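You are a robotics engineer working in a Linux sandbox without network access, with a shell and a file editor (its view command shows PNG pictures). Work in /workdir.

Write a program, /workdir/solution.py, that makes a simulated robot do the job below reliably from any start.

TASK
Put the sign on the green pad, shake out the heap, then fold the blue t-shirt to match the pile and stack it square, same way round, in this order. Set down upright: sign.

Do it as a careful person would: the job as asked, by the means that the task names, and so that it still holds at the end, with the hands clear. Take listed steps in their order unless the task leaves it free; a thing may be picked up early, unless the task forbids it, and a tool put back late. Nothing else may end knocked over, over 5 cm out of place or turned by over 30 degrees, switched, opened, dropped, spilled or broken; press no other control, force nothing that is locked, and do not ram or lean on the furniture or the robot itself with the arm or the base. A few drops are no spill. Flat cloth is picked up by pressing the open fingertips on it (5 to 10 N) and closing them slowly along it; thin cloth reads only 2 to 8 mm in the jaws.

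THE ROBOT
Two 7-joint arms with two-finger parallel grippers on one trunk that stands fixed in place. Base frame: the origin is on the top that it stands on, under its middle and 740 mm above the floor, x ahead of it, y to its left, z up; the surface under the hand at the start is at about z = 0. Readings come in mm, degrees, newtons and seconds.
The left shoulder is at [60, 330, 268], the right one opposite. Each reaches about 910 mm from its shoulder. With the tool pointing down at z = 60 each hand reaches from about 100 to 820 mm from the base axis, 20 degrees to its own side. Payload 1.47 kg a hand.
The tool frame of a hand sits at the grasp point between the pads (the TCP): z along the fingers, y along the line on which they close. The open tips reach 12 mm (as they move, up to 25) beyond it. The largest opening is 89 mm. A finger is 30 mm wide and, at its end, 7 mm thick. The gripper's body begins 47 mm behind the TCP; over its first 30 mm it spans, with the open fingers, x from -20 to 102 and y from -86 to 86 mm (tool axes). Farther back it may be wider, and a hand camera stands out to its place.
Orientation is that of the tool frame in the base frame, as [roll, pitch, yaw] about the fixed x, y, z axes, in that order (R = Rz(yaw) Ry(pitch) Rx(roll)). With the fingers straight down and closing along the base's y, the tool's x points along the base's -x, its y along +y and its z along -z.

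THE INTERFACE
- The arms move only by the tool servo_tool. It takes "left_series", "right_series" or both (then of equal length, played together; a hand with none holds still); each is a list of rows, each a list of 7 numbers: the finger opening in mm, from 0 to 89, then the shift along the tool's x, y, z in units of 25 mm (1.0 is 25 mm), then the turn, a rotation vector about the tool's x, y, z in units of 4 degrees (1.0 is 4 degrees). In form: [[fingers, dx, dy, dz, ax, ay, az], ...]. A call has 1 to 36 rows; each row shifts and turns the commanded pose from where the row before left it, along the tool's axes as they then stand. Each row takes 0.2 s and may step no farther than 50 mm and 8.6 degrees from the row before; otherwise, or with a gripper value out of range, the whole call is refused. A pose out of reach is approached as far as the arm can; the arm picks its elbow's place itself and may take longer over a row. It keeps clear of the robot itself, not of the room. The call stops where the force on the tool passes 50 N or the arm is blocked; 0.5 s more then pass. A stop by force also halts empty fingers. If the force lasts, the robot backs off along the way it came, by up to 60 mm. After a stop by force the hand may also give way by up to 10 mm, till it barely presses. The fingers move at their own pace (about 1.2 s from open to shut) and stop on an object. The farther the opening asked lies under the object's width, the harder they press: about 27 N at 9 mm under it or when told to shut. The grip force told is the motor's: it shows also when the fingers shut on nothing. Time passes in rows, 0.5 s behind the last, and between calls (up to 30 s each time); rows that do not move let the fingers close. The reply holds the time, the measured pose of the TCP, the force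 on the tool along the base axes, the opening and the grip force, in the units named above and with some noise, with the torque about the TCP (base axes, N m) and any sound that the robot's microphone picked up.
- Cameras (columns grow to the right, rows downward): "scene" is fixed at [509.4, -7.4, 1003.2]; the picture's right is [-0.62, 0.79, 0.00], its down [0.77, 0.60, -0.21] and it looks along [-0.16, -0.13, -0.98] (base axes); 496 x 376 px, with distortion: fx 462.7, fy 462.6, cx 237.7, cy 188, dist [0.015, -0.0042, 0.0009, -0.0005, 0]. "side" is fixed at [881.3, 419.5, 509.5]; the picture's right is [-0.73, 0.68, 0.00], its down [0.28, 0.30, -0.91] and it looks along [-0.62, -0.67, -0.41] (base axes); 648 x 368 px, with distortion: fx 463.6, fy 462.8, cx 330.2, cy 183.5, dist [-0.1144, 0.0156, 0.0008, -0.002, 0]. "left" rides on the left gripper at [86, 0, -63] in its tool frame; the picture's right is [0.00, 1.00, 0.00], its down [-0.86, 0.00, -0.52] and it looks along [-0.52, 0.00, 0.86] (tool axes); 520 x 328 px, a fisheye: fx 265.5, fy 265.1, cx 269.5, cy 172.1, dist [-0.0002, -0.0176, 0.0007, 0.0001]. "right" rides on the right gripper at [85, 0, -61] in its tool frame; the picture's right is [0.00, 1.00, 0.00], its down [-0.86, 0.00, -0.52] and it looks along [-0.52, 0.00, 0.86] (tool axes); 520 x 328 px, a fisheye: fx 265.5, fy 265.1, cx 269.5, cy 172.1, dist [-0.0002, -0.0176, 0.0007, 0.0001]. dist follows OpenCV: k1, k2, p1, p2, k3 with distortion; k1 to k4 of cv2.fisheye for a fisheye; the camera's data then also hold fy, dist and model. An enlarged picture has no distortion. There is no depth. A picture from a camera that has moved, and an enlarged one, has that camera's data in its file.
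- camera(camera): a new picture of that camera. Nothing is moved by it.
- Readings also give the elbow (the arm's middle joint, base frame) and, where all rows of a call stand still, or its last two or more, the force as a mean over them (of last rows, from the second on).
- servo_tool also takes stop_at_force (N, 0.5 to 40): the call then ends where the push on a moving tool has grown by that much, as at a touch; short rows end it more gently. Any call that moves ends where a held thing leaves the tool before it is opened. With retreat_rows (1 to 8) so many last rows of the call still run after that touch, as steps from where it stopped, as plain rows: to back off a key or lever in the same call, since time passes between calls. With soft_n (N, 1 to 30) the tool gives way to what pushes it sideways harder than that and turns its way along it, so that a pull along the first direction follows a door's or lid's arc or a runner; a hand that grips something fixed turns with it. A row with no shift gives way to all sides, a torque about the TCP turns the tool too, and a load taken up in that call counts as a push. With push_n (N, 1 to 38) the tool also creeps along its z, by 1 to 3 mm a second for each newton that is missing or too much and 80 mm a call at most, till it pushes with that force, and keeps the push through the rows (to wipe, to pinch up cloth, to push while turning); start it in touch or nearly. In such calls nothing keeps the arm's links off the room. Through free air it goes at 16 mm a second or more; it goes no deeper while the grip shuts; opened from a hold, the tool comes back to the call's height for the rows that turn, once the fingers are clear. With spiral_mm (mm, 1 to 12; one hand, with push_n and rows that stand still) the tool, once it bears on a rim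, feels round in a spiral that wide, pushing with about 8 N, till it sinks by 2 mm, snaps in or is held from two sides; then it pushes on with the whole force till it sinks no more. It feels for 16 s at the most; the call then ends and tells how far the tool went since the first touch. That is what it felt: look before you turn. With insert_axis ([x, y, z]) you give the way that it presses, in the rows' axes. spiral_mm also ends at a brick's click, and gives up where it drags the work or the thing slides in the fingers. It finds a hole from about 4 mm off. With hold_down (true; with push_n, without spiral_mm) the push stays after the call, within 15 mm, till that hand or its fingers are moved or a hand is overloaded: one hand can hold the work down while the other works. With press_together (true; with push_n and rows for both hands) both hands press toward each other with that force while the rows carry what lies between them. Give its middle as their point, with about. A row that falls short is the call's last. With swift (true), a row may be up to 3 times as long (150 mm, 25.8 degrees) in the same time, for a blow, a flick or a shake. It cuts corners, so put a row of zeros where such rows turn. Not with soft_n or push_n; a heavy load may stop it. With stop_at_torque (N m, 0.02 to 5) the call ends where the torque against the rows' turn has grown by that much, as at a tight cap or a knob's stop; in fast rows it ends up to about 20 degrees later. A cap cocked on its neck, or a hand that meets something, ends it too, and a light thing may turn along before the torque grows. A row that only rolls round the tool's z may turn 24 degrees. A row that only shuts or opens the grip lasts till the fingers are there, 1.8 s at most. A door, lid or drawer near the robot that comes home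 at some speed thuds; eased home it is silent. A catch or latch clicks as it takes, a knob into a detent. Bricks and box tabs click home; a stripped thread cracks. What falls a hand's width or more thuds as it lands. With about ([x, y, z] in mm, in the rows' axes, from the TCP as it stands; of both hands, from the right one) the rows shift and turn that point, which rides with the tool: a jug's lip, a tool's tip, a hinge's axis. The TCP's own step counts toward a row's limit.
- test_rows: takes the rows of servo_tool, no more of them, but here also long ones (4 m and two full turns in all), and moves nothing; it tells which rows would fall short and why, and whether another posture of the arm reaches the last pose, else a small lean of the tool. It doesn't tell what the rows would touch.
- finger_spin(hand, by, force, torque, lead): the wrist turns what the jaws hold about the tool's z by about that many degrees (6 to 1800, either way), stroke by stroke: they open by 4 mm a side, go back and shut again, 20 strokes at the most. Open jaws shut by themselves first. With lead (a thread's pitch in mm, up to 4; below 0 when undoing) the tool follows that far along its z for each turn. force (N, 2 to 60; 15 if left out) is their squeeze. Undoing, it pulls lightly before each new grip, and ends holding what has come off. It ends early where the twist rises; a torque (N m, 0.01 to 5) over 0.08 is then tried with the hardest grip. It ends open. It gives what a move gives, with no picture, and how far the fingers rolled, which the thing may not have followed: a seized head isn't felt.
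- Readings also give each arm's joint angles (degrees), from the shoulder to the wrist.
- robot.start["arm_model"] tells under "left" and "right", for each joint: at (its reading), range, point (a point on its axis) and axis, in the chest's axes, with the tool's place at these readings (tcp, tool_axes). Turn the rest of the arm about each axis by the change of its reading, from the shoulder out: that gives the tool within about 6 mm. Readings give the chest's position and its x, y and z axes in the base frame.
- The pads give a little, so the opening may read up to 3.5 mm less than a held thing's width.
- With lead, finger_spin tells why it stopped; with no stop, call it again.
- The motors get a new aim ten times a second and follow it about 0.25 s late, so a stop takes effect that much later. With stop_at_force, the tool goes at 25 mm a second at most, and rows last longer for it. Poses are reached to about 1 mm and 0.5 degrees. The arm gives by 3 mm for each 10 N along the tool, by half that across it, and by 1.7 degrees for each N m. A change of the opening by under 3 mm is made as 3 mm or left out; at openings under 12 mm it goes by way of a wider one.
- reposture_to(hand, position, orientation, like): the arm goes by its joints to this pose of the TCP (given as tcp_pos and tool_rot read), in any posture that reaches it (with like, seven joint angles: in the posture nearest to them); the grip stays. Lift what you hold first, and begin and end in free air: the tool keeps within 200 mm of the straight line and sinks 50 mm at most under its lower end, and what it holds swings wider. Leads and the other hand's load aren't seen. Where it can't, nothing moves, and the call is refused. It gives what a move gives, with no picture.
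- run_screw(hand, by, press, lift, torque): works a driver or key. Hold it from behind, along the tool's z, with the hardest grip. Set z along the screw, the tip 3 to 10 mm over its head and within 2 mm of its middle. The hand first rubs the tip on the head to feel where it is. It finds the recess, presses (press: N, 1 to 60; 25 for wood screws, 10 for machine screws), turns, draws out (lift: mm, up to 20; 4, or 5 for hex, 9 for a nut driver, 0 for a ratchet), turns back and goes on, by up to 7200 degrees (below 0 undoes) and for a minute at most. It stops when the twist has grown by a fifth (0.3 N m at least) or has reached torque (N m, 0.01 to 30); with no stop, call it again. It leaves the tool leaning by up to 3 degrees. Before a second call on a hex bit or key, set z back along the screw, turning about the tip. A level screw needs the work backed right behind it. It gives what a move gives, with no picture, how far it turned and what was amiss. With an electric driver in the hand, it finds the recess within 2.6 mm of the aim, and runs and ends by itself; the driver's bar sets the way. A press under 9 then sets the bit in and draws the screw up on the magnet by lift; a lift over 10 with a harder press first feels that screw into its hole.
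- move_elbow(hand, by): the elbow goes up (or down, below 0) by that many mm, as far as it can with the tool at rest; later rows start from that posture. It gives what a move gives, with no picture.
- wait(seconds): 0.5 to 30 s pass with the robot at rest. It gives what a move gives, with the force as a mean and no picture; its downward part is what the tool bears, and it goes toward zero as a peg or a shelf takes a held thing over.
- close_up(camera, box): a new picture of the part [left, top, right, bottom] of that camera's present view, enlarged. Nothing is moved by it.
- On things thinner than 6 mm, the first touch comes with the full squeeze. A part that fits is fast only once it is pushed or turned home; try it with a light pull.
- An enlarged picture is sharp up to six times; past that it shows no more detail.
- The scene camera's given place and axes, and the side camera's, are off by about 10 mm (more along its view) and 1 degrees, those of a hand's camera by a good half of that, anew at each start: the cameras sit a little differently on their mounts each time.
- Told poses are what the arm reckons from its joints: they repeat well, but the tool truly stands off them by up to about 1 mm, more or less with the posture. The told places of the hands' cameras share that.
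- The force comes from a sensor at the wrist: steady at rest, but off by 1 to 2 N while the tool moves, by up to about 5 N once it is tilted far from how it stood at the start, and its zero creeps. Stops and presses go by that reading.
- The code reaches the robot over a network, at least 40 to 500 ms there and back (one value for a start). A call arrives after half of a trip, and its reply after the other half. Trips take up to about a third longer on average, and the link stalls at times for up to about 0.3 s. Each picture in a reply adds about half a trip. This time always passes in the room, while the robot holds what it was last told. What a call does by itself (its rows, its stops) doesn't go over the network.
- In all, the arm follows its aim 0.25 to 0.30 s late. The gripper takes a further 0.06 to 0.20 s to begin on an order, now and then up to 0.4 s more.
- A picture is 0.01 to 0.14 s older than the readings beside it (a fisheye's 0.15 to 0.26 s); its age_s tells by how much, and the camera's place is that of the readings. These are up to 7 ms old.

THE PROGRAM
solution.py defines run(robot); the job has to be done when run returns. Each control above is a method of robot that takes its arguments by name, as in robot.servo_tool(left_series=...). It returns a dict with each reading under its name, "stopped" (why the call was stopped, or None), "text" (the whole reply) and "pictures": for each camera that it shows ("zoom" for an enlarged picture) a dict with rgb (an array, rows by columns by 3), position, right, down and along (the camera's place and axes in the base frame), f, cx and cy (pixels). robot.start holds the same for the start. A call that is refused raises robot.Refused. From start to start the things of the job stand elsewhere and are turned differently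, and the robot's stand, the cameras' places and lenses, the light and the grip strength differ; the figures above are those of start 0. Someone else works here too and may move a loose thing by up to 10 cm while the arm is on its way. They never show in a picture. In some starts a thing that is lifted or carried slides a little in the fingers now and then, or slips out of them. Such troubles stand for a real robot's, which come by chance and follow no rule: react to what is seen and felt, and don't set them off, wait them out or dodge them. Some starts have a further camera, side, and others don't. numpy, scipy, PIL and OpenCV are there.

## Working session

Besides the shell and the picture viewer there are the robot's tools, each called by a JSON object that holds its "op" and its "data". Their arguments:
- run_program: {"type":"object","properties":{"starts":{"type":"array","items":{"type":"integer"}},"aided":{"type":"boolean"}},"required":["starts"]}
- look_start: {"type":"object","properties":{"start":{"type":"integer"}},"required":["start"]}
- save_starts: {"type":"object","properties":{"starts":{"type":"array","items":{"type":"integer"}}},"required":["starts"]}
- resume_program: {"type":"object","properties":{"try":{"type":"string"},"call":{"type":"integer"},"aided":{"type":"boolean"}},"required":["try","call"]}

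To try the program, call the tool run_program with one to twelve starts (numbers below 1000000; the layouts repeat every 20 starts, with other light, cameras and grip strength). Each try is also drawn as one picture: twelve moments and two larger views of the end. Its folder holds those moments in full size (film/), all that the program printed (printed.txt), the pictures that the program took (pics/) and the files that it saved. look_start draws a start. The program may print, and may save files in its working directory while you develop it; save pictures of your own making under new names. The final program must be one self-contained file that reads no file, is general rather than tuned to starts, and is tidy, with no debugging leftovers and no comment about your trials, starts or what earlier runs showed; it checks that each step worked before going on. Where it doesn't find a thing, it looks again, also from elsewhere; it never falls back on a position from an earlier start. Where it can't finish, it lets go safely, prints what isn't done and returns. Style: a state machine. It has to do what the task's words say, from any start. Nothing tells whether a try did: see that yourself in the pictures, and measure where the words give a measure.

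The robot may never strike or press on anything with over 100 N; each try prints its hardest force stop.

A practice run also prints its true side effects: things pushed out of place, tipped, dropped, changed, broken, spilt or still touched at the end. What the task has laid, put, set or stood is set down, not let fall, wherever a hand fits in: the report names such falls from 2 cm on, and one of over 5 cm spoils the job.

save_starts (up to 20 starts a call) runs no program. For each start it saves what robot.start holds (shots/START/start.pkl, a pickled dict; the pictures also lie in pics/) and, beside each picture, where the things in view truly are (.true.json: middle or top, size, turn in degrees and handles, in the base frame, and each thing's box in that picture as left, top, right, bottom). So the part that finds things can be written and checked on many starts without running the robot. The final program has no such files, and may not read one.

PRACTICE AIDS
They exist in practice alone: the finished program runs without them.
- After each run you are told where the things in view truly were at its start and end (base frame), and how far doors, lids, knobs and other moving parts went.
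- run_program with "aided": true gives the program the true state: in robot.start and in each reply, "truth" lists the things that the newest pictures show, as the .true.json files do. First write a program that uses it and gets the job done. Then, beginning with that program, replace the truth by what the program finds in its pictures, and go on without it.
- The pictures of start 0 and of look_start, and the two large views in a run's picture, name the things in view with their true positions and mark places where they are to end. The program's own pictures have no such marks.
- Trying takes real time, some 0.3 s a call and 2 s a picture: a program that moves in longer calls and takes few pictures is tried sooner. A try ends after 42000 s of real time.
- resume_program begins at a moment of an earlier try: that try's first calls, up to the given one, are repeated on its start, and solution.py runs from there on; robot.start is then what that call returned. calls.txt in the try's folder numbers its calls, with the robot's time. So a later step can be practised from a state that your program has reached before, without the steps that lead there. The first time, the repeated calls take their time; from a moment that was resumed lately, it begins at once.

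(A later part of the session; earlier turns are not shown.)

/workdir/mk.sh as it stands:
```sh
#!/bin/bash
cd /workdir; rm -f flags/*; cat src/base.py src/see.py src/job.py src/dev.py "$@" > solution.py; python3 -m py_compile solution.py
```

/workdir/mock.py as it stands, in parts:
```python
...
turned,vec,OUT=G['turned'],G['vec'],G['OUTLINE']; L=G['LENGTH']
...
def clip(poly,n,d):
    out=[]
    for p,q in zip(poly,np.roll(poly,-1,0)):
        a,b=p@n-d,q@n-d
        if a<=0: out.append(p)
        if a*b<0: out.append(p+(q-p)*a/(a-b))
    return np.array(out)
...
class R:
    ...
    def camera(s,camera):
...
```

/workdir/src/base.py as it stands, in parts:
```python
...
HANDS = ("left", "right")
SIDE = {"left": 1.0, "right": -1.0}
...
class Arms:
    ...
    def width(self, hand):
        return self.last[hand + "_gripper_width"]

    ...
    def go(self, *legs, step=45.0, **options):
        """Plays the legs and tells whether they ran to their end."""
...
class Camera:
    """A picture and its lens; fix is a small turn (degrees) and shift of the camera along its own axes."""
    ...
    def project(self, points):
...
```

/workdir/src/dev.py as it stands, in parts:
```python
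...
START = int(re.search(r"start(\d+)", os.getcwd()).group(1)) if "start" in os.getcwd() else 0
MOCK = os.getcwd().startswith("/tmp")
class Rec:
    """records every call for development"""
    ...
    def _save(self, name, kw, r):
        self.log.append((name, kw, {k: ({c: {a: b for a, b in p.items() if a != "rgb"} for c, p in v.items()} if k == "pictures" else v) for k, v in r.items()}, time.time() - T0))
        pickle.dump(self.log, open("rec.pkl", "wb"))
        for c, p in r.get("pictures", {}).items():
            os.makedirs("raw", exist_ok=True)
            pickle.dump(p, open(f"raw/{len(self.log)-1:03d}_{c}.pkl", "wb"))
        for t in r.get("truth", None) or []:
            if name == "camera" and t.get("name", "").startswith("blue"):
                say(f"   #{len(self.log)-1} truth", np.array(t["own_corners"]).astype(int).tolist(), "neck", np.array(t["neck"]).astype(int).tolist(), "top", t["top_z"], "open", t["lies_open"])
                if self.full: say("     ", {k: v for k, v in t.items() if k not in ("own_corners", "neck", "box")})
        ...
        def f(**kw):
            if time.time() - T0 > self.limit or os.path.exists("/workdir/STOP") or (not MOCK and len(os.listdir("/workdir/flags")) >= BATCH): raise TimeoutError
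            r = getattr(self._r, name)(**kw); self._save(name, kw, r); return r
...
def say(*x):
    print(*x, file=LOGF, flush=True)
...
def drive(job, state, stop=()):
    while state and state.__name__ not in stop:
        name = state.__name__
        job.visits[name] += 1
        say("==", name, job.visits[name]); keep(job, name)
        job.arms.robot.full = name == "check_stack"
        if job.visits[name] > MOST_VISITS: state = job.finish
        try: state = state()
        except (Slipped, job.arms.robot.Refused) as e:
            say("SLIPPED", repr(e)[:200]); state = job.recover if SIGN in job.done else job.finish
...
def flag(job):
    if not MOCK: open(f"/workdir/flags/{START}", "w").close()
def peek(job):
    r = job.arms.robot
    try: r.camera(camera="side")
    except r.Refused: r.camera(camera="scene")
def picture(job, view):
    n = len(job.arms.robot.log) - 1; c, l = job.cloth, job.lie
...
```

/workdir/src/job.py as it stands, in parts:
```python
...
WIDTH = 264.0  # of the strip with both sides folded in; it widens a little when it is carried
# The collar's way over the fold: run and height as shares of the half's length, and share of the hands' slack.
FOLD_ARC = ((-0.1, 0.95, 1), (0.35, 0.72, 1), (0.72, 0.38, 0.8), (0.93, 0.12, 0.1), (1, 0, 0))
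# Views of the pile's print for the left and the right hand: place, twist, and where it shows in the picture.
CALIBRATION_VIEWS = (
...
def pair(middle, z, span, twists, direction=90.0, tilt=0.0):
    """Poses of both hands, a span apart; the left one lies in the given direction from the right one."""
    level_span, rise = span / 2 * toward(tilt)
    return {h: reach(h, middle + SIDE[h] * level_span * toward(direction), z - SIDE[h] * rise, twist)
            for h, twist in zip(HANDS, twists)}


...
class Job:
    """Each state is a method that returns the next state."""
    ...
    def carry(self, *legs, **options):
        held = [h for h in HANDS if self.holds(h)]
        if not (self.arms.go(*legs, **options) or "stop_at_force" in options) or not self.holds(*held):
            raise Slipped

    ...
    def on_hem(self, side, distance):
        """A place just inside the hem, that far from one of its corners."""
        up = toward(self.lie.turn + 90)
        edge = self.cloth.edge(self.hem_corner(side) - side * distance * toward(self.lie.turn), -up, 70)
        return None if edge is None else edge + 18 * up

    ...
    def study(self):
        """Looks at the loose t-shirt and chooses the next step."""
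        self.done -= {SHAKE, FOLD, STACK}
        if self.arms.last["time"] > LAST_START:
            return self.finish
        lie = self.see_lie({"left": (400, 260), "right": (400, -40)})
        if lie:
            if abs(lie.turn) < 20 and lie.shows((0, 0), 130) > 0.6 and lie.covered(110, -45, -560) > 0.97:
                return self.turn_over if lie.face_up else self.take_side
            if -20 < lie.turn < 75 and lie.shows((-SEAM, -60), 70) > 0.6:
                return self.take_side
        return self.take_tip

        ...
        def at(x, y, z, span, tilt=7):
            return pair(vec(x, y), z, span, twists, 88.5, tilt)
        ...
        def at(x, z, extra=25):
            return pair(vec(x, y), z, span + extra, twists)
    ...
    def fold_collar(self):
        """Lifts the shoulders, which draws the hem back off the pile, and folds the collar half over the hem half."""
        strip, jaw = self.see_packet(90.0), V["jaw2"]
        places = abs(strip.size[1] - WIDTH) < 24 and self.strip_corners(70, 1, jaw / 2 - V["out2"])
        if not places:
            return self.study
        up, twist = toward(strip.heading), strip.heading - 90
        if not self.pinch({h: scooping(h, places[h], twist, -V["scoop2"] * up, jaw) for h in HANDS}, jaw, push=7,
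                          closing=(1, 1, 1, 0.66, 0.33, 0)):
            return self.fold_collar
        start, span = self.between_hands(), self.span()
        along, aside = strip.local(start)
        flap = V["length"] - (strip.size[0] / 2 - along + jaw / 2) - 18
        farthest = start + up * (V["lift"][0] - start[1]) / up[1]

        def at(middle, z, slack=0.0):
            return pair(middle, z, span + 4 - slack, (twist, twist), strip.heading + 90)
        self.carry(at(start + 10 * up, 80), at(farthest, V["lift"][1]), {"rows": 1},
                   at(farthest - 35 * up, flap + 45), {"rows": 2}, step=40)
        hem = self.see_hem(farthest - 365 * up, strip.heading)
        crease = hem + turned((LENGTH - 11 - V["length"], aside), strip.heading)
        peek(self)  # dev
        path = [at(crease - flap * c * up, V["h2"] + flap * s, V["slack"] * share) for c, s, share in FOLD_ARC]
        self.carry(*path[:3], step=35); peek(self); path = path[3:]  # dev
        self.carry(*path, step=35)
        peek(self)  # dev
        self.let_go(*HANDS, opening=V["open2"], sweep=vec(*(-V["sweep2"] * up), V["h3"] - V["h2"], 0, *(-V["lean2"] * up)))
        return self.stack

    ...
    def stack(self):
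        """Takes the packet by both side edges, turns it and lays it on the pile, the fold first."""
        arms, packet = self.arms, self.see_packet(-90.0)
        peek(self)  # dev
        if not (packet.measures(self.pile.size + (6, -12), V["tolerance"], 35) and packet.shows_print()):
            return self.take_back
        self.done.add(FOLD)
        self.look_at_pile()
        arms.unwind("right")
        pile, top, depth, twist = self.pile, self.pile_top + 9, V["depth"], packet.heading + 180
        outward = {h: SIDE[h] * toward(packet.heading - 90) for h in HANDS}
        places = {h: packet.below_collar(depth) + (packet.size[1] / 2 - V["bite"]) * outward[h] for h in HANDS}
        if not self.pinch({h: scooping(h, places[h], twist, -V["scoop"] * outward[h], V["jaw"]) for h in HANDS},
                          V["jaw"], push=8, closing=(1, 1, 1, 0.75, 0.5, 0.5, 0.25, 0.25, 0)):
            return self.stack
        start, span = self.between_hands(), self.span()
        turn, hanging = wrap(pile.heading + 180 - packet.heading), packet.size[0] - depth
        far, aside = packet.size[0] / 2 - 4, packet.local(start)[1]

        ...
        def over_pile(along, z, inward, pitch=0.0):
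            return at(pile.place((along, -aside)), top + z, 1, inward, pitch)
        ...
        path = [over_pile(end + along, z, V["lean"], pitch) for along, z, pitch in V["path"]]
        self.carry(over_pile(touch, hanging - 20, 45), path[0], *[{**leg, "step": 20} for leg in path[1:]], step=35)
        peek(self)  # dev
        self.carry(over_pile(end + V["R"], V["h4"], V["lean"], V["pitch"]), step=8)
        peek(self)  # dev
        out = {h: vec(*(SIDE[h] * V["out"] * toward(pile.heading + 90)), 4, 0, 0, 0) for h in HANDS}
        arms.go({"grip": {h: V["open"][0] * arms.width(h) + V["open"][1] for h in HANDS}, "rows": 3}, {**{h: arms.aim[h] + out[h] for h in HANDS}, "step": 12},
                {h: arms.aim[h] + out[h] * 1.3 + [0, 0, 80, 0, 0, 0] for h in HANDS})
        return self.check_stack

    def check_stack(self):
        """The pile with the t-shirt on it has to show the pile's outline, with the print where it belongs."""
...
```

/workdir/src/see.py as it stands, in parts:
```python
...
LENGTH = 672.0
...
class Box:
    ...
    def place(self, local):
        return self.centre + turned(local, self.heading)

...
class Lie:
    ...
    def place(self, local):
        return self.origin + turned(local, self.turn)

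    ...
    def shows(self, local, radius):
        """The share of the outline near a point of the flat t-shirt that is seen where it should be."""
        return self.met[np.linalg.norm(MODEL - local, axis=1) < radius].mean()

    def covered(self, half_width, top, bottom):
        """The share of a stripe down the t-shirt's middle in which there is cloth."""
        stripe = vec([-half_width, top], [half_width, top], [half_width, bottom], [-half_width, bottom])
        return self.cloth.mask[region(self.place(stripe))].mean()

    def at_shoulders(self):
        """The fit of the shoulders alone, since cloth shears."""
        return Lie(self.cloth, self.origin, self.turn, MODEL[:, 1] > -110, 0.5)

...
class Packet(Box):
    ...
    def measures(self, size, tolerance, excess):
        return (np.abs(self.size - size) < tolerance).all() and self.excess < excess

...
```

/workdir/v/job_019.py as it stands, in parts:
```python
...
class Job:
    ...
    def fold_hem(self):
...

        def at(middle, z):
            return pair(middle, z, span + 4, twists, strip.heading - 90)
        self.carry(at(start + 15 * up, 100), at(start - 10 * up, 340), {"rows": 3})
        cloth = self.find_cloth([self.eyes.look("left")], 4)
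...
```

View /workdir/v/a.jpg

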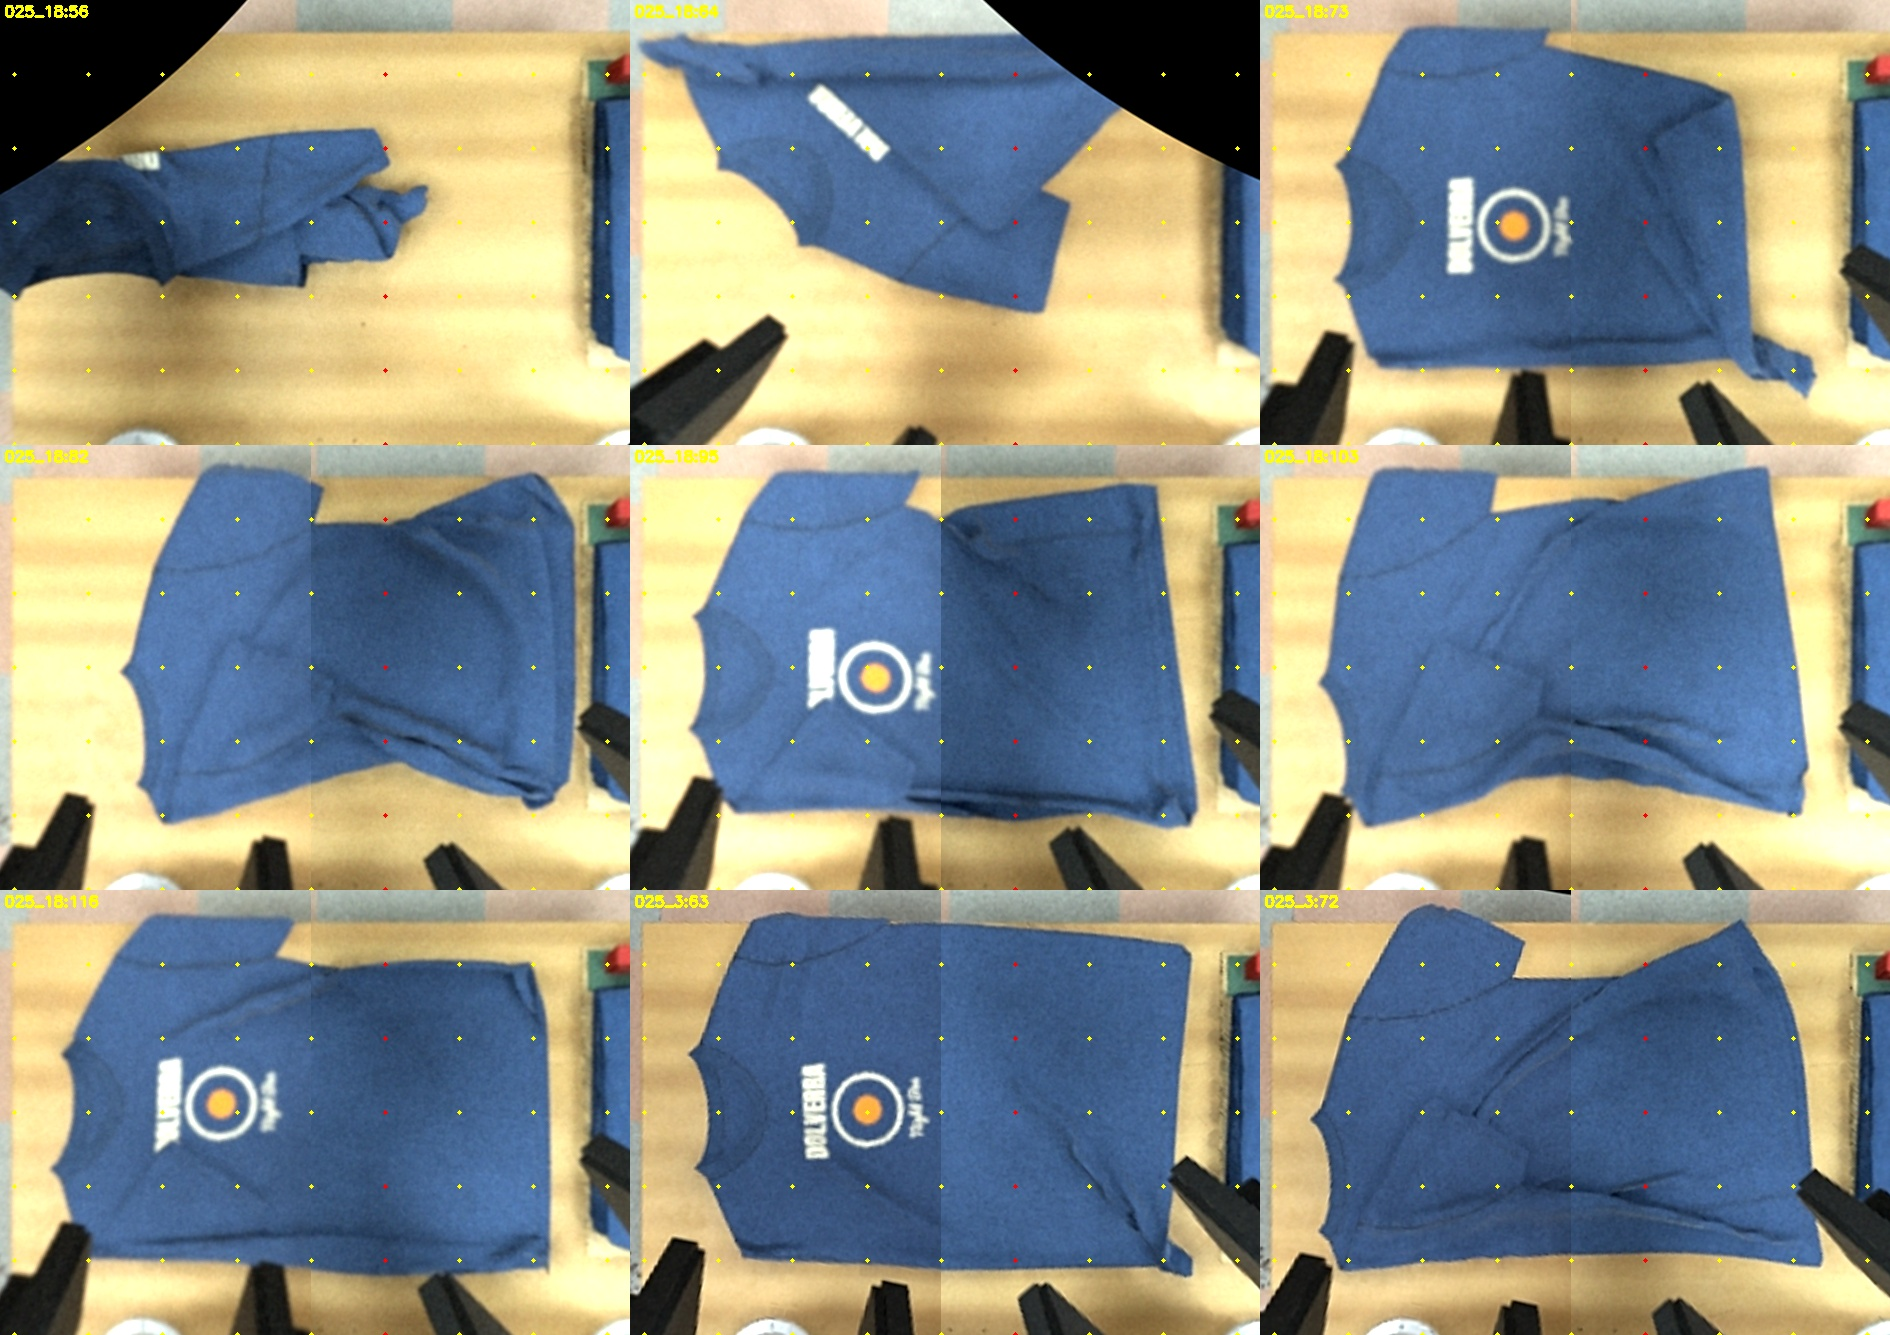

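```bash
cd /workdir; python3 - <<'E'
import re
s=open('src/job.py').read()
def rep(a,b):
    global s
    assert s.count(a)==1,(s.count(a),a)
    s=s.replace(a,b)
rep("return None if edge is None else edge + 18 * up","return None if edge is None else edge + 27 * up")
rep("""            if abs(lie.turn) < 20 and lie.shows((0, 0), 130) > 0.6 and lie.covered(110, -45, -560) > 0.97:
""","""            if abs(lie.turn) < 20 and lie.at_shoulders().shows((0, 0), 130) > 0.6 and lie.covered(110, -45, -610) > 0.97:
""")
rep("""# The collar's way over the fold: run and height as shares of the half's length, and share of the hands' slack.
FOLD_ARC = ((-0.1, 0.95, 1), (0.35, 0.72, 1), (0.72, 0.38, 0.8), (0.93, 0.12, 0.1), (1, 0, 0))
""","""# The collar's way over the fold: run and height as shares of the half's length.
FOLD_ARC = ((-0.1, 0.95), (0.35, 0.72), (0.72, 0.38), (0.93, 0.12), (1, 0))
""")
rep("""        def at(middle, z, slack=0.0):
            return pair(middle, z, span + 4 - slack, (twist, twist), strip.heading + 90)
""","""        def at(middle, z):
            return pair(middle, z, span + 4, (twist, twist), strip.heading + 90)
""")
rep("""        peek(self)  # dev
        path = [at(crease - flap * c * up, V["h2"] + flap * s, V["slack"] * share) for c, s, share in FOLD_ARC]
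        self.carry(*path[:3], step=35); peek(self); path = path[3:]  # dev
        self.carry(*path, step=35)
        peek(self)  # dev
""","""        self.carry(*[at(crease - flap * c * up, V["h2"] + flap * s) for c, s in FOLD_ARC], step=35)
""")
rep("""        peek(self)  # dev
        if not (packet.measures(self.pile.size + (6, -12)""","""        peek(self, (*packet.centre, 20))  # dev
        if not (packet.measures(self.pile.size + (6, -12)""")
rep("""        pile, top, depth, twist = self.pile, self.pile_top + 9, V["depth"], packet.heading + 180
""","""        pile, top, twist = self.pile, self.pile_top + 9, packet.heading + 180
        depth = np.clip(2 * packet.size[0] - LENGTH + V["depth"], 108, 136)
        say("depth", depth)  # dev
""")
a=s.index("        peek(self)  # dev\n        touch, end")
b=s.index("        return self.check_stack\n\n    def check_stack")
s=s[:a]+'''        touch, end = far - V["touch"], depth - far - V["over"]
        self.carry(at(pile.place((0, 190)), top + hanging + 70, 0.6, 20), over_pile(touch - 40, hanging + 60, 45),
                   {**over_pile(touch, hanging + 25, 45), "step": 20}, {"rows": 2})
        peek(self)  # dev
        path = [over_pile(end + along, z, V["lean"], pitch) for along, z, pitch in V["path"]]
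        self.carry(over_pile(touch, hanging - 20, 45), path[0], *[{**leg, "step": 20} for leg in path[1:]], step=35)
        peek(self)  # dev
        self.carry(over_pile(end, V["h4"], V["lean"], V["pitch"]), step=8)
        peek(self)  # dev
        opening = {h: V["open"][0] * arms.width(h) + V["open"][1] for h in HANDS}
        end -= depth - V["upto"]
        arms.go({"grip": opening, "rows": 3}, over_pile(end, V["h5"], V["lean"], V["pitch"]), step=15)
        peek(self)  # dev
        if V["tug"]:
            arms.go({"grip": dict.fromkeys(HANDS, 0)})
            opening = {h: V["open"][0] * arms.width(h) + V["open"][1] for h in HANDS}
            arms.go(over_pile(end - V["tug"], V["h5"], V["lean"], 20), over_pile(end - V["tug"], V["h6"], V["lean"], 0), step=8)
            peek(self)  # dev
        out = {h: turned((-V["on"], SIDE[h] * V["out"]), pile.heading) for h in HANDS}
        arms.go({"grip": opening, "rows": 3 if V["tug"] else 1}, {**{h: arms.aim[h] + vec(*out[h], 4, 0, 0, 0) for h in HANDS}, "step": 12},
                {h: arms.aim[h] + vec(*out[h] * 1.3, 80, 0, 0, 0) for h in HANDS})
'''+s[b:]
rep("""step=40)
        touch, end""","""step=40)
        touch, end""")
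open('src/job.py','w').write(s)
d=open('src/dev.py').read()
d=d.replace('''def peek(job):
    r = job.arms.robot
    try: r.camera(camera="side")
    except r.Refused: r.camera(camera="scene")
''','''def peek(job, at=None):
    r = job.arms.robot
    if MOCK or "side" not in r.start["pictures"]: return
    c = Camera(r.start["pictures"]["side"]); at = np.array((*job.pile.centre, 70) if at is None else at, float)
    u, v = c.project(at); half = 270 * c.f[0] / np.linalg.norm(at - c.pos); H, W = c.rgb.shape[:2]
    try: r.close_up(camera="side", box=[int(max(u - half, 0)), int(max(v - .62 * half, 0)), int(min(u + half, W)), int(min(v + .62 * half, H))])
    except r.Refused as e: say("refused", repr(e)[:200]); r.camera(camera="side")
''').replace('if name == "camera" and t.get("name"','if name in ("camera", "close_up") and t.get("name"').replace('name == "check_stack"','name in ("stack", "check_stack")')
open('src/dev.py','w').write(d)
E
cat > e6.py <<'E'
V = dict(line=(142,103), back=450, take=(70,27), h0=(19,17), corner=34, collar=245, skew=12, h1=28, sweep1=30, open1=36, jaw2=66, out2=5, scoop2=10, length=396, lift=(325,420), h2=22, open2=40, sweep2=100, h3=21, lean2=30, tolerance=(45,40), depth=48, bite=28, jaw=78, scoop=11, touch=22, over=4, lean=48, path=((64,115,22),(18,66,30),(6,40,32),(0,27,30)), h4=22, pitch=10, open=(2.2,13), out=45, upto=30, h5=26, tug=0, h6=18, on=15)
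V.update({6: dict(),
          13: dict(upto=60, tug=18, on=0),
          17: dict(upto=45, open=(2.2,18), h5=29, length=400),
          18: dict(upto=60, tug=28, on=0, length=390),
          3: dict(upto=64, tug=14, on=8, length=400),
          0: dict(upto=90, on=20, length=400)}.get(START, {}))
@guarded
def run(robot):
    robot = Rec(robot, 10600)
    job = Job(robot); say(V)
    drive(job, job.survey, () if MOCK else ("take_back",))
E
cat mk.sh e6m.py e7.py; grep -n "peek" src/job.py; cat mock.py
```

```text
#!/bin/bash
cd /workdir; rm -f flags/*; cat src/base.py src/see.py src/job.py src/dev.py "$@" > solution.py; python3 -m py_compile solution.py
_LEGS = []
_go = Arms.go
def _go2(self, *legs, **o):
    _LEGS.append((len(self.robot.log), sys._getframe(1).f_code.co_name + "/" + sys._getframe(2).f_code.co_name, legs, dict(o))); pickle.dump(_LEGS, open("/workdir/v/legs.pkl", "wb"))
    return _go(self, *legs, **o)
Arms.go = _go2
V = {}
@guarded
def run(robot):
    robot = Rec(robot, 700)
    job = Job(robot); a = job.arms
    job.pile = None
    a.go({"left": reach("left", (340, 200), 450, 0, 10), "right": reach("right", (340, -380), 450, 0, 10), "step": 100})
    for n, nm, legs, o in pickle.load(open(f"/workdir/v/legs{START}.pkl", "rb")):
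        if n < 63 or n > 115 or "push_n" in o: continue
        o.pop("stop_at_force", None)
        for leg in legs:
            hs = [h for h in HANDS if h in leg]
            if not hs: continue
            true = leg
            leg = {k: (v.copy() if k in HANDS else v) for k, v in leg.items()}
            near = any(gap(leg[h], (380, 30)) < 240 or gap(leg[h], (520, -170)) < 170 for h in hs) or n < 80
            for h in hs:
                leg[h][2] = max(leg[h][2], 175 if near else 60)
            a.go(leg, **o)
            if n >= 78:
                say("      n", n, nm.split("/")[1], {h: true[h].round().astype(int).tolist() for h in hs}, [np.round(a.last[h + "_joint angles"]).astype(int).tolist() for h in HANDS])
                if any(leg[h][2] != true[h][2] for h in hs):
                    t = a.tracks([true], 45)
                    say("      TEST", robot.test_rows(**{h + "_series": a.rows(h, x) for h, x in t.items()})["text"][:260].replace("\n", " "))
        if 'look_from' in nm and len(legs[0]) == 3:
            for h in HANDS: a.unwind(h)
        if n in (80, 88, 96, 98, 105, 109, 113): peek(job)
547:        peek(self, (*packet.centre, 20))  # dev
576:        peek(self)  # dev
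579:        peek(self)  # dev
581:        peek(self)  # dev
585:        peek(self)  # dev
590:            peek(self)  # dev
610:        peek(self)  # dev
"""kinematic mock with a crude renderer and a scripted cloth"""
import sys,os,pickle,json,shutil,numpy as np,cv2
from scipy.spatial.transform import Rotation as Ro
st=int(sys.argv[1]); shutil.rmtree(f'/tmp/m/start{st}',ignore_errors=True); os.makedirs(f'/tmp/m/start{st}'); os.chdir(f'/tmp/m/start{st}')
G={}; exec(open(sys.argv[2] if len(sys.argv)>2 else '/workdir/solution.py').read(),G)
S=pickle.load(open(f'/workdir/shots/{st%20}/start.pkl','rb'))
tr={}
for f in ('scene','side','right'):
    for t in json.load(open(f'/workdir/shots/{st%20}/pics/000_{f}.true.json'))['things']: tr.setdefault(t['name'],t)
turned,vec,OUT=G['turned'],G['vec'],G['OUTLINE']; L=G['LENGTH']
rng=np.random.default_rng(st)
def rect(c,s,yaw): return np.array(c[:2])+turned(vec([1,1],[-1,1],[-1,-1],[1,-1])*s[:2]/2,yaw)
def layer(items):
    im=np.zeros((2000,1400,4),np.uint8)
    for poly,col in items:
        if len(poly)==3 and np.isscalar(poly[0]): cv2.circle(im,(int(poly[0]+300),int(poly[1]+1100)),int(poly[2]),(*col,255),-1)
        else: cv2.fillPoly(im,[np.rint(np.asarray(poly)+[300,1100]).astype(np.int32)],(*col,255))
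    return im
BLUE=(52,78,118)
def clip(poly,n,d):
    out=[]
    for p,q in zip(poly,np.roll(poly,-1,0)):
        a,b=p@n-d,q@n-d
        if a<=0: out.append(p)
        if a*b<0: out.append(p+(q-p)*a/(a-b))
    return np.array(out)
def shirt(poly,o,t):
    P=lambda q:o+turned(q,t); c=P(vec(0,-240))
    return [(P(poly),BLUE),(P(vec([-60,-160],[60,-160],[60,-185],[-60,-185])),(200,200,195)),((*c,46),(200,200,195)),((*c,38),BLUE),((*c,17),(225,130,40))]
class R:
    Refused=ValueError; start=S
    def __init__(s):
        s.p={h:np.array(S[h+'_tcp_pos']) for h in('left','right')}; s.R={h:Ro.from_euler('xyz',S[h+'_tool_rot'],degrees=True).as_matrix() for h in s.p}; s.t=0
        s.w={h:89. for h in s.p}; s.stage=0; s.held=False; s.sign=[np.array(tr['sign']['centre'][:2]),tr['sign']['yaw'],0]; s.mount={}; s.rays={}
        for h in s.p:
            c=G['Camera'](S['pictures'][h]); s.mount[h]=(s.R[h].T@(c.pos-s.p[h]),c.axes@s.R[h],rng.normal(size=6)*[.45,.45,.45,4,4,4])
            v,u=np.indices(c.rgb.shape[:2]); u=(u-c.c[0])/c.f[0]; v=(v-c.c[1])/c.f[1]; r=np.hypot(u,v)+1e-9; t=r.copy(); k=c.dist
            for _ in range(8): t=r/np.polyval([k[3],k[2],k[1],k[0],1],t*t)
            s.rays[h]=np.stack([u/r*np.sin(t),v/r*np.sin(t),np.cos(t)],-1)
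    def tip(s,h): return s.p[h]+25*s.R[h][:,2]
    def rep(s,txt=''):
        r=dict(S); r.pop('pictures'); r['text']=txt; r['time']=round(s.t,1); r['stopped']=None
        for h in s.p:
            r[h+'_tcp_pos']=s.p[h].tolist(); r[h+'_tool_rot']=Ro.from_matrix(s.R[h]).as_euler('xyz',degrees=True).tolist()
            r[h+'_gripper_width']=25.5 if s.held and h=='right' else max(s.w[h],4.); r[h+'_grasp_force']=25 if r[h+'_gripper_width']>s.w[h] else 0
        return r
    def servo_tool(s,swift=False,**k):
        txt=''; assert not (swift and 'push_n' in k)
        for h in s.p:
            rows=k.get(h+'_series') or []
            assert len(rows)<=36
            for x in rows:
                m=3 if swift else 1
                assert np.linalg.norm(x[1:4])*25<=50*m and np.linalg.norm(x[4:])*4<=8.6*m and 0<=x[0]<=89,(x,swift)
                s.p[h]=s.p[h]+s.R[h]@np.array(x[1:4])*25; s.R[h]=s.R[h]@Ro.from_rotvec(np.array(x[4:])*4,degrees=True).as_matrix(); s.w[h]=x[0]
                z=s.R[h][:,2]; w=s.p[h]-247*z-G['SHOULDER'][h]; al=w@z; d=np.hypot(al,np.linalg.norm(w-al*z)-76)
                if d>640: txt+=f'{h} reach {d:.0f} {s.tip(h).round()} '
                if s.tip(h)[2]<-.5: txt+=f'reach BELOW {h} '
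                if h=='right':
                    if s.held and x[0]>26: s.held=False; s.sign=[s.tip(h)[:2],G['heading'](s.R[h][:,0]),6]
                    elif x[0]<25 and np.linalg.norm(s.tip(h)-[*s.sign[0],18])<12: s.held=True
            if rows: n=len(rows)
        if 'push_n' in k: s.stage+=1; s.t+=2
        s.t+=n*.2+.9
        return s.rep(txt)
    def scene(s):
        p=tr.get('folded tour t-shirt',dict(centre=[375,-426,35],yaw=91)); pad=tr['green pad']; o=np.array(p['centre'][:2])+turned(vec(0,186),p['yaw'])
        folded=lambda:clip(clip(clip(OUT,vec(1,0),143),vec(-1,0),143),vec(0,-1),372)
        st=s.stage; O=vec(420-20*(st>3),440)
        if st==0: cloth=[((386,15,105),BLUE),(rect((450,110),vec(110,70),50),BLUE)]
        elif st==1: cloth=[(vec([380,-60],[410,-60],[470,150],[470,450],[330,450],[330,30],[370,20]),BLUE)]
        elif st==2: cloth=shirt(clip(OUT,G['unit']((504,-598)),G['unit']((504,-598))@vec(363,-168)+10),vec(400,330),46)
        elif st==3: cloth=shirt(clip(OUT,vec(-1,0),215),O,0)
        elif st==4: cloth=shirt(clip(OUT,vec(-1,0),132),vec(330,437),0)[:1]
        elif st==5: cloth=shirt(clip(clip(OUT,vec(-1,0),132),vec(1,0),132),vec(356,437),-1)[:1]
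        elif st==6: cloth=shirt(clip(clip(OUT,vec(-1,0),132),vec(1,0),132),vec(352,245),-1)[:1]
        elif st==7 and s.w['left']==0: cloth=[(rect((352,125),vec(264,300),-1),BLUE)]
        elif st==7: cloth=shirt(clip(clip(clip(OUT,vec(-1,0),132),vec(1,0),132),vec(0,-1),372),vec(350,-170),179)
        else: cloth=[]
        if st in(3,4): cloth[0]=(clip(cloth[0][0],vec(1,0),662),BLUE)
        sg=[] if s.held else [(s.sign[2]+z,layer([(rect(s.sign[0],vec(80,26),s.sign[1]),(190,55,50))])) for z in(0,10,20,30,40)]
        out=[(0,layer([(vec([-140,-900],[655,-900],[655,510],[-140,510]),(200,165,108))])),(3,layer(cloth)),(6,layer([(rect(pad['top'],vec(130,56),pad['yaw']),(85,130,95))])),
             *sg,(20,layer(shirt(folded(),o+[-6,8],p['yaw']-2))),(37,layer(shirt(folded(),o,p['yaw'])))]
        if st>7: out.append((55,layer(shirt(folded(),o+[4,-3],p['yaw']))))
        return sorted(out,key=lambda x:x[0])
    def camera(s,camera):
        s.t+=.2; pic=dict(S['pictures'][camera])
        if camera in s.p:
            o,ax,f=s.mount[camera]; pic['position']=s.p[camera]+s.R[camera]@o; pic['right'],pic['down'],pic['along']=ax@s.R[camera].T
            c=G['Camera'](pic,f); d=s.rays[camera]@c.axes; im=np.full(d.shape,(140,140,135),np.float32)
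            for z,lay in s.scene():
                q=c.pos+d*((z-c.pos[2])/np.minimum(d[...,2],-1e-3))[...,None]
                m=cv2.remap(lay,(q[...,0]+300).astype(np.float32),(q[...,1]+1100).astype(np.float32),cv2.INTER_LINEAR).astype(np.float32)
                im=im*(1-m[...,3:]/255)+m[...,:3]
            pic['rgb']=np.clip(im+rng.normal(size=im.shape)*2,0,255).astype(np.uint8)
        return dict(stopped=None,text='',pictures={camera:pic})
    def reposture_to(s,**k): raise ValueError
    def wait(s,seconds): s.t+=seconds; return s.rep()
r=R(); G['run'](r); print('mock end t',round(r.t),'true fix',{h:m[2].round(2).tolist() for h,m in r.mount.items()})
```

```bash
cd /workdir; python3 - <<'E'
s=open('e6.py').read()
s=s.replace('''    drive(job, job.survey, () if MOCK else ("take_back",))''','''    drive(job, job.survey, ("take_back", "finish")); flag(job)
    say("FORCED TAKE BACK")
    if job.packet: drive(job, job.take_back, ("spread", "study"))''')
open('e6.py','w').write(s)
E
./mk.sh e6.py e6m.py; for S in 13 17; do python3 mock.py $S; cp v/legs.pkl v/legs$S.pkl; done; grep -E "==|reach|depth|packet|stack \[|FORCED|SLIP" /tmp/m/start13/log.txt | cut -c1-170; python3 - <<'E'
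import pickle,numpy as np
for n,nm,legs,o in pickle.load(open('/workdir/v/legs13.pkl','rb')):
    if n>=88:
        print(n,nm,o)
        for l in legs: print('     ',{k:(np.round(v).astype(int).tolist() if k in('left','right') else v) for k,v in l.items()})
E
```

```text
mock end t 255 true fix {'left': [0.82, -1.39, 0.43, 0.28, 5.27, 1.54], 'right': [0.82, 0.01, -0.23, 2.32, 1.73, -1.43]}
mock end t 251 true fix {'left': [0.5, 0.15, -0.24, -5.04, -7.58, 0.07], 'right': [-0.36, -0.39, -0.1, -0.21, -9.11, 3.7]}
{'line': (142, 103), 'back': 450, 'take': (70, 27), 'h0': (19, 17), 'corner': 34, 'collar': 245, 'skew': 12, 'h1': 28, 'sweep1': 30, 'open1': 36, 'jaw2': 66, 'out2': 5, '
== survey 1
== fetch_sign 1
== place_sign 1
== check_sign 1
== study 1
== take_tip 1
== draw_out 1
== take_end 1
== spread 1
== take_shoulder 1
== lay_flat 1
== study 2
== turn_over 1
== fold_side 1
== pull_strip 1
packet [350. 101.] [667. 262.] 88.9 2 spot None
== fold_collar 1
packet [348.  -2.] [492. 262.] 88.9 3 spot None
== stack 1
packet [354.  17.] [370. 261.] -91.1 1 spot [-236.   -1.]
depth 116.92217402183621
== check_stack 1
stack [ 3. -3.] [369. 284.] 0.5 4 spot [-236.   -0.] [9. 7.]
== check_sign 2
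FORCED TAKE BACK
== take_back 1
== draw_out 2
== take_end 2
90 carry/fold_collar {'step': 35}
      {'left': [256, 274, 308, -1, 0, 0], 'right': [453, 270, 308, -1, 11, 17]}
      {'left': [253, 139, 239, -1, 0, 0], 'right': [450, 135, 239, -1, 0, 0]}
      {'left': [251, 27, 136, -1, 0, 0], 'right': [448, 23, 136, -1, 0, 0]}
      {'left': [250, -36, 58, -1, 0, 0], 'right': [447, -40, 58, -1, 0, 0]}
      {'left': [249, -57, 22, -1, 0, 0], 'right': [446, -61, 22, -1, 0, 0]}
91 let_go/fold_collar {}
      {'grip': {'left': 40, 'right': 40}, 'rows': 3}
      {'left': [249, -67, 21, -1, 0, -9], 'right': [446, -71, 21, -1, 0, -9], 'step': 22}
      {'left': [247, -157, 21, -1, -1, -30], 'right': [444, -161, 21, -1, -1, -30], 'step': 22}
      {'left': [247, -157, 111, -1, 0, 0], 'right': [444, -161, 111, -1, 0, 0]}
92 look_from/look_down {}
      {'left': [379, 250, 520, -14, 14, -4], 'right': [310, -71, 520, 46, 17, 17], 'step': 110}
      {'rows': 2}
95 look_from/look_at_pile {}
      {'right': [385, -413, 430, -14, 23, -6], 'grip': {'right': 89.0}, 'step': 110}
      {'rows': 2}
97 pinch/stack {}
      {'left': [250, -49, 111, 89, 0, 0], 'right': [455, -53, 111, 89, 0, 0], 'grip': {'left': 78, 'right': 78}, 'step': 100}
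      {'rows': 1}
      {'left': [250, -49, 11, 89, 11, 0], 'right': [455, -53, 11, 89, -11, 0], 'step': 40}
98 pinch/stack {'push_n': 8}
      {'grip': {'left': 78, 'right': 78}}
      {'grip': {'left': 78, 'right': 78}}
      {'grip': {'left': 78, 'right': 78}}
      {'grip': {'left': 58.5, 'right': 58.5}}
      {'grip': {'left': 39.0, 'right': 39.0}}
      {'grip': {'left': 39.0, 'right': 39.0}}
      {'grip': {'left': 19.5, 'right': 19.5}}
      {'grip': {'left': 19.5, 'right': 19.5}}
      {'grip': {'left': 0, 'right': 0}}
99 carry/stack {'step': 40}
      {'left': [250, -49, 70, 89, 12, 0], 'right': [455, -53, 70, 89, -12, 0]}
      {'left': [252, 41, 360, 89, 15, 0], 'right': [457, 37, 360, 89, -11, 4]}
100 carry/stack {}
      {'left': [337, -147, 370, 34, 11, -17], 'right': [452, -317, 370, 34, -11, 17]}
      {'left': [510, -324, 360, -2, 1, -50], 'right': [501, -529, 360, -2, 2, 45]}
      {'left': [550, -326, 325, -2, 4, -53], 'right': [541, -531, 325, -2, 2, 45], 'step': 20}
      {'rows': 2}
101 carry/stack {'step': 35}
      {'left': [550, -326, 280, -2, 2, -50], 'right': [541, -531, 280, -2, 2, 45]}
      {'left': [386, -319, 161, -2, -24, -47], 'right': [378, -524, 161, -2, -20, 49]}
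      {'left': [340, -317, 112, -2, -32, -47], 'right': [332, -522, 112, -2, -28, 49], 'step': 20}
      {'left': [328, -316, 86, -2, -34, -47], 'right': [320, -521, 86, -2, -30, 49], 'step': 20}
      {'left': [322, -316, 73, -2, -32, -47], 'right': [314, -521, 73, -2, -28, 49], 'step': 20}
102 carry/stack {'step': 8}
      {'left': [322, -316, 68, -2, -12, -48], 'right': [314, -521, 68, -2, -8, 48]}
103 stack/drive {'step': 15}
      {'grip': {'left': 21.8, 'right': 21.8}, 'rows': 3}
      {'left': [266, -313, 72, -2, -12, -48], 'right': [257, -519, 72, -2, -8, 48]}
104 stack/drive {}
      {'grip': {'left': 0, 'right': 0}}
105 stack/drive {'step': 8}
      {'left': [248, -313, 72, -2, -22, -47], 'right': [239, -518, 72, -2, -18, 49]}
      {'left': [248, -313, 64, -2, -2, -48], 'right': [239, -518, 64, -2, 2, 48]}
106 stack/drive {}
      {'grip': {'left': 21.8, 'right': 21.8}, 'rows': 3}
      {'left': [249, -268, 68, -2, -2, -48], 'right': [237, -563, 68, -2, 2, 48], 'step': 12}
      {'left': [250, -254, 144, -2, -2, -48], 'right': [236, -576, 144, -2, 2, 48]}
107 check_stack/drive {'step': 100}
      {'left': [330, -100, 300, -120, 0, 0]}
      {'left': [330, 200, 400, -20, 0, 0], 'grip': {'right': 89.0}}
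108 look_from/check_stack {}
      {'right': [370, -427, 500, -17, 16, -5], 'step': 110}
      {'rows': 2}
110 look_at_sign/check_sign {}
      {'right': [610, -357, 160, 88, 0, 0], 'grip': {'right': 70}, 'step': 110}
      {'rows': 3}
112 look_from/look_at_pile {}
      {'right': [385, -413, 430, -14, 23, -6], 'grip': {'right': 89.0}, 'step': 110}
      {'rows': 2}
114 hang_by/take_back {}
      {'right': [300, -598, 420, -20, 0, 0], 'step': 110}
115 pinch/hang_by {}
      {'left': [255, -298, 230, -57, 1, -4], 'grip': {'left': 50.0}, 'step': 100}
      {'rows': 1}
      {'left': [255, -298, 50, -57, 0, 0], 'step': 40}
116 pinch/hang_by {'push_n': 6}
      {'grip': {'left': 50.0}}
      {'grip': {'left': 50.0}}
      {'grip': {'left': 25.0}}
      {'grip': {'left': 0.0}}
117 carry/draw_out {}
      {'left': [255, -298, 250, -57, 1, -4], 'step': 80}
      {'left': [420, 60, 1020, -130, 93, -70], 'right': [330, -400, 420, -10, 0, 0], 'step': 100}
      {'rows': 1}
      {'left': [420, 60, 890, -130, 93, -70], 'step': 140}
      {'left': [420, 60, 1020, -130, 93, -70], 'step': 140}
      {'left': [420, 60, 890, -130, 93, -70], 'step': 140}
      {'left': [420, 60, 1020, -130, 93, -70], 'step': 140}
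      {'rows': 2}
118 carry/draw_out {'step': 80}
      {'left': [420, -180, 800, -130, 46, -65]}
      {'left': [420, -130, 690, -130, 33, -43]}
      {'left': [420, 460, 350, -80, 0, 0]}
119 look_from/look_down {}
      {'right': [389, -10, 440, 44, 17, 17], 'step': 110}
      {'rows': 2}
121 pinch/take_end {}
      {'right': [560, -620, 104, 54, 0, 0], 'grip': {'right': 50.0}, 'step': 100}
      {'rows': 1}
      {'right': [560, -620, 4, 54, 0, 0], 'step': 40}
122 pinch/take_end {'push_n': 6}
      {'grip': {'right': 50.0}}
      {'grip': {'right': 50.0}}
      {'grip': {'right': 25.0}}
      {'grip': {'right': 0.0}}
```

```bash
cd /workdir; sed -i 's/if n < 63 or n > 115 or/if n < 90 or n > 117 or/; s/if n in (80, 88, 96, 98, 105, 109, 113): peek(job)/if n in (101, 105, 115): peek(job)/; s/job.pile = None/job.pile = Box((380, -420), (363, 287), 0)/' e7.py; sed -i 's/        if .look_from. in nm and len(legs\[0\]) == 3:/        if n in (92, 95):/' e7.py; cat e7.py | tail -5; ./mk.sh e7.py
```

```text
                    t = a.tracks([true], 45)
                    say("      TEST", robot.test_rows(**{h + "_series": a.rows(h, x) for h, x in t.items()})["text"][:260].replace("\n", " "))
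        if n in (92, 95):
            for h in HANDS: a.unwind(h)
        if n in (101, 105, 115): peek(job)
```

{"op": "run_program", "data": {"starts": [13,17], "aided": true}}

```text
start 13: the program ran to its end; ended at 75 s after 57 calls; force stops 0; side effects: none; picture: runs/026_start13/film.png
truly, at the start (base frame, mm): sign middle [601.0, -133.0, 20.0], turned 65.0 degrees; green pad top [598.0, -356.0, 6.0], turned 87.0 degrees; blue tour t-shirt middle [386.0, 15.0, 41.0], its own corners (two of the hem, then the upper outer ends) [[481.0, 28.0, 9.0], [378.0, -7.0, 1.0], [472.0, 122.0, 8.0], [461.0, -49.0, 1.0]], the middle of its top edge [280.0, 50.0, 4.0], 12% lying open; folded tour t-shirt middle [384.0, -421.0, 35.0], turned 88.0 degrees; folded tour t-shirt middle [379.0, -410.0, 15.0], turned 85.0 degrees; shirt board middle [420.0, -418.0, 3.0], turned 87.0 degrees
truly, at the end (base frame, mm): sign middle [601.0, -133.0, 20.0], turned 65.0 degrees; green pad top [598.0, -356.0, 6.0], turned 87.0 degrees; blue tour t-shirt middle [386.0, 15.0, 41.0], its own corners (two of the hem, then the upper outer ends) [[481.0, 28.0, 9.0], [378.0, -7.0, 1.0], [472.0, 122.0, 8.0], [461.0, -49.0, 1.0]], the middle of its top edge [280.0, 50.0, 4.0], 12% lying open; patch plug middle [352.0, -616.0, 11.0], turned 90.0 degrees; folded tour t-shirt middle [370.0, -421.0, 35.0], turned 87.0 degrees; patch plug middle [352.0, -656.0, 11.0], turned 90.0 degrees; patch lead middle [253.0, -636.0, 7.0]

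start 17: the program ran to its end; ended at 96 s after 59 calls; force stops 0; side effects: none; picture: runs/026_start17/film.png
truly, at the start (base frame, mm): sign middle [570.0, -132.0, 20.0], turned 93.0 degrees; green pad top [592.0, -330.0, 6.0], turned 93.0 degrees; blue tour t-shirt middle [386.0, 15.0, 41.0], its own corners (two of the hem, then the upper outer ends) [[481.0, 28.0, 9.0], [378.0, -7.0, 1.0], [472.0, 122.0, 8.0], [461.0, -49.0, 1.0]], the middle of its top edge [280.0, 50.0, 4.0], 12% lying open; folded tour t-shirt middle [386.0, -418.0, 35.0], turned 94.0 degrees; folded tour t-shirt middle [381.0, -415.0, 15.0], turned 92.0 degrees; shirt board middle [421.0, -411.0, 3.0], turned 93.0 degrees
truly, at the end (base frame, mm): sign middle [570.0, -132.0, 20.0], turned 93.0 degrees; green pad top [591.0, -330.0, 6.0], turned 93.0 degrees; blue tour t-shirt middle [386.0, 15.0, 41.0], its own corners (two of the hem, then the upper outer ends) [[481.0, 28.0, 9.0], [378.0, -7.0, 1.0], [472.0, 122.0, 8.0], [461.0, -49.0, 1.0]], the middle of its top edge [280.0, 50.0, 4.0], 12% lying open
```

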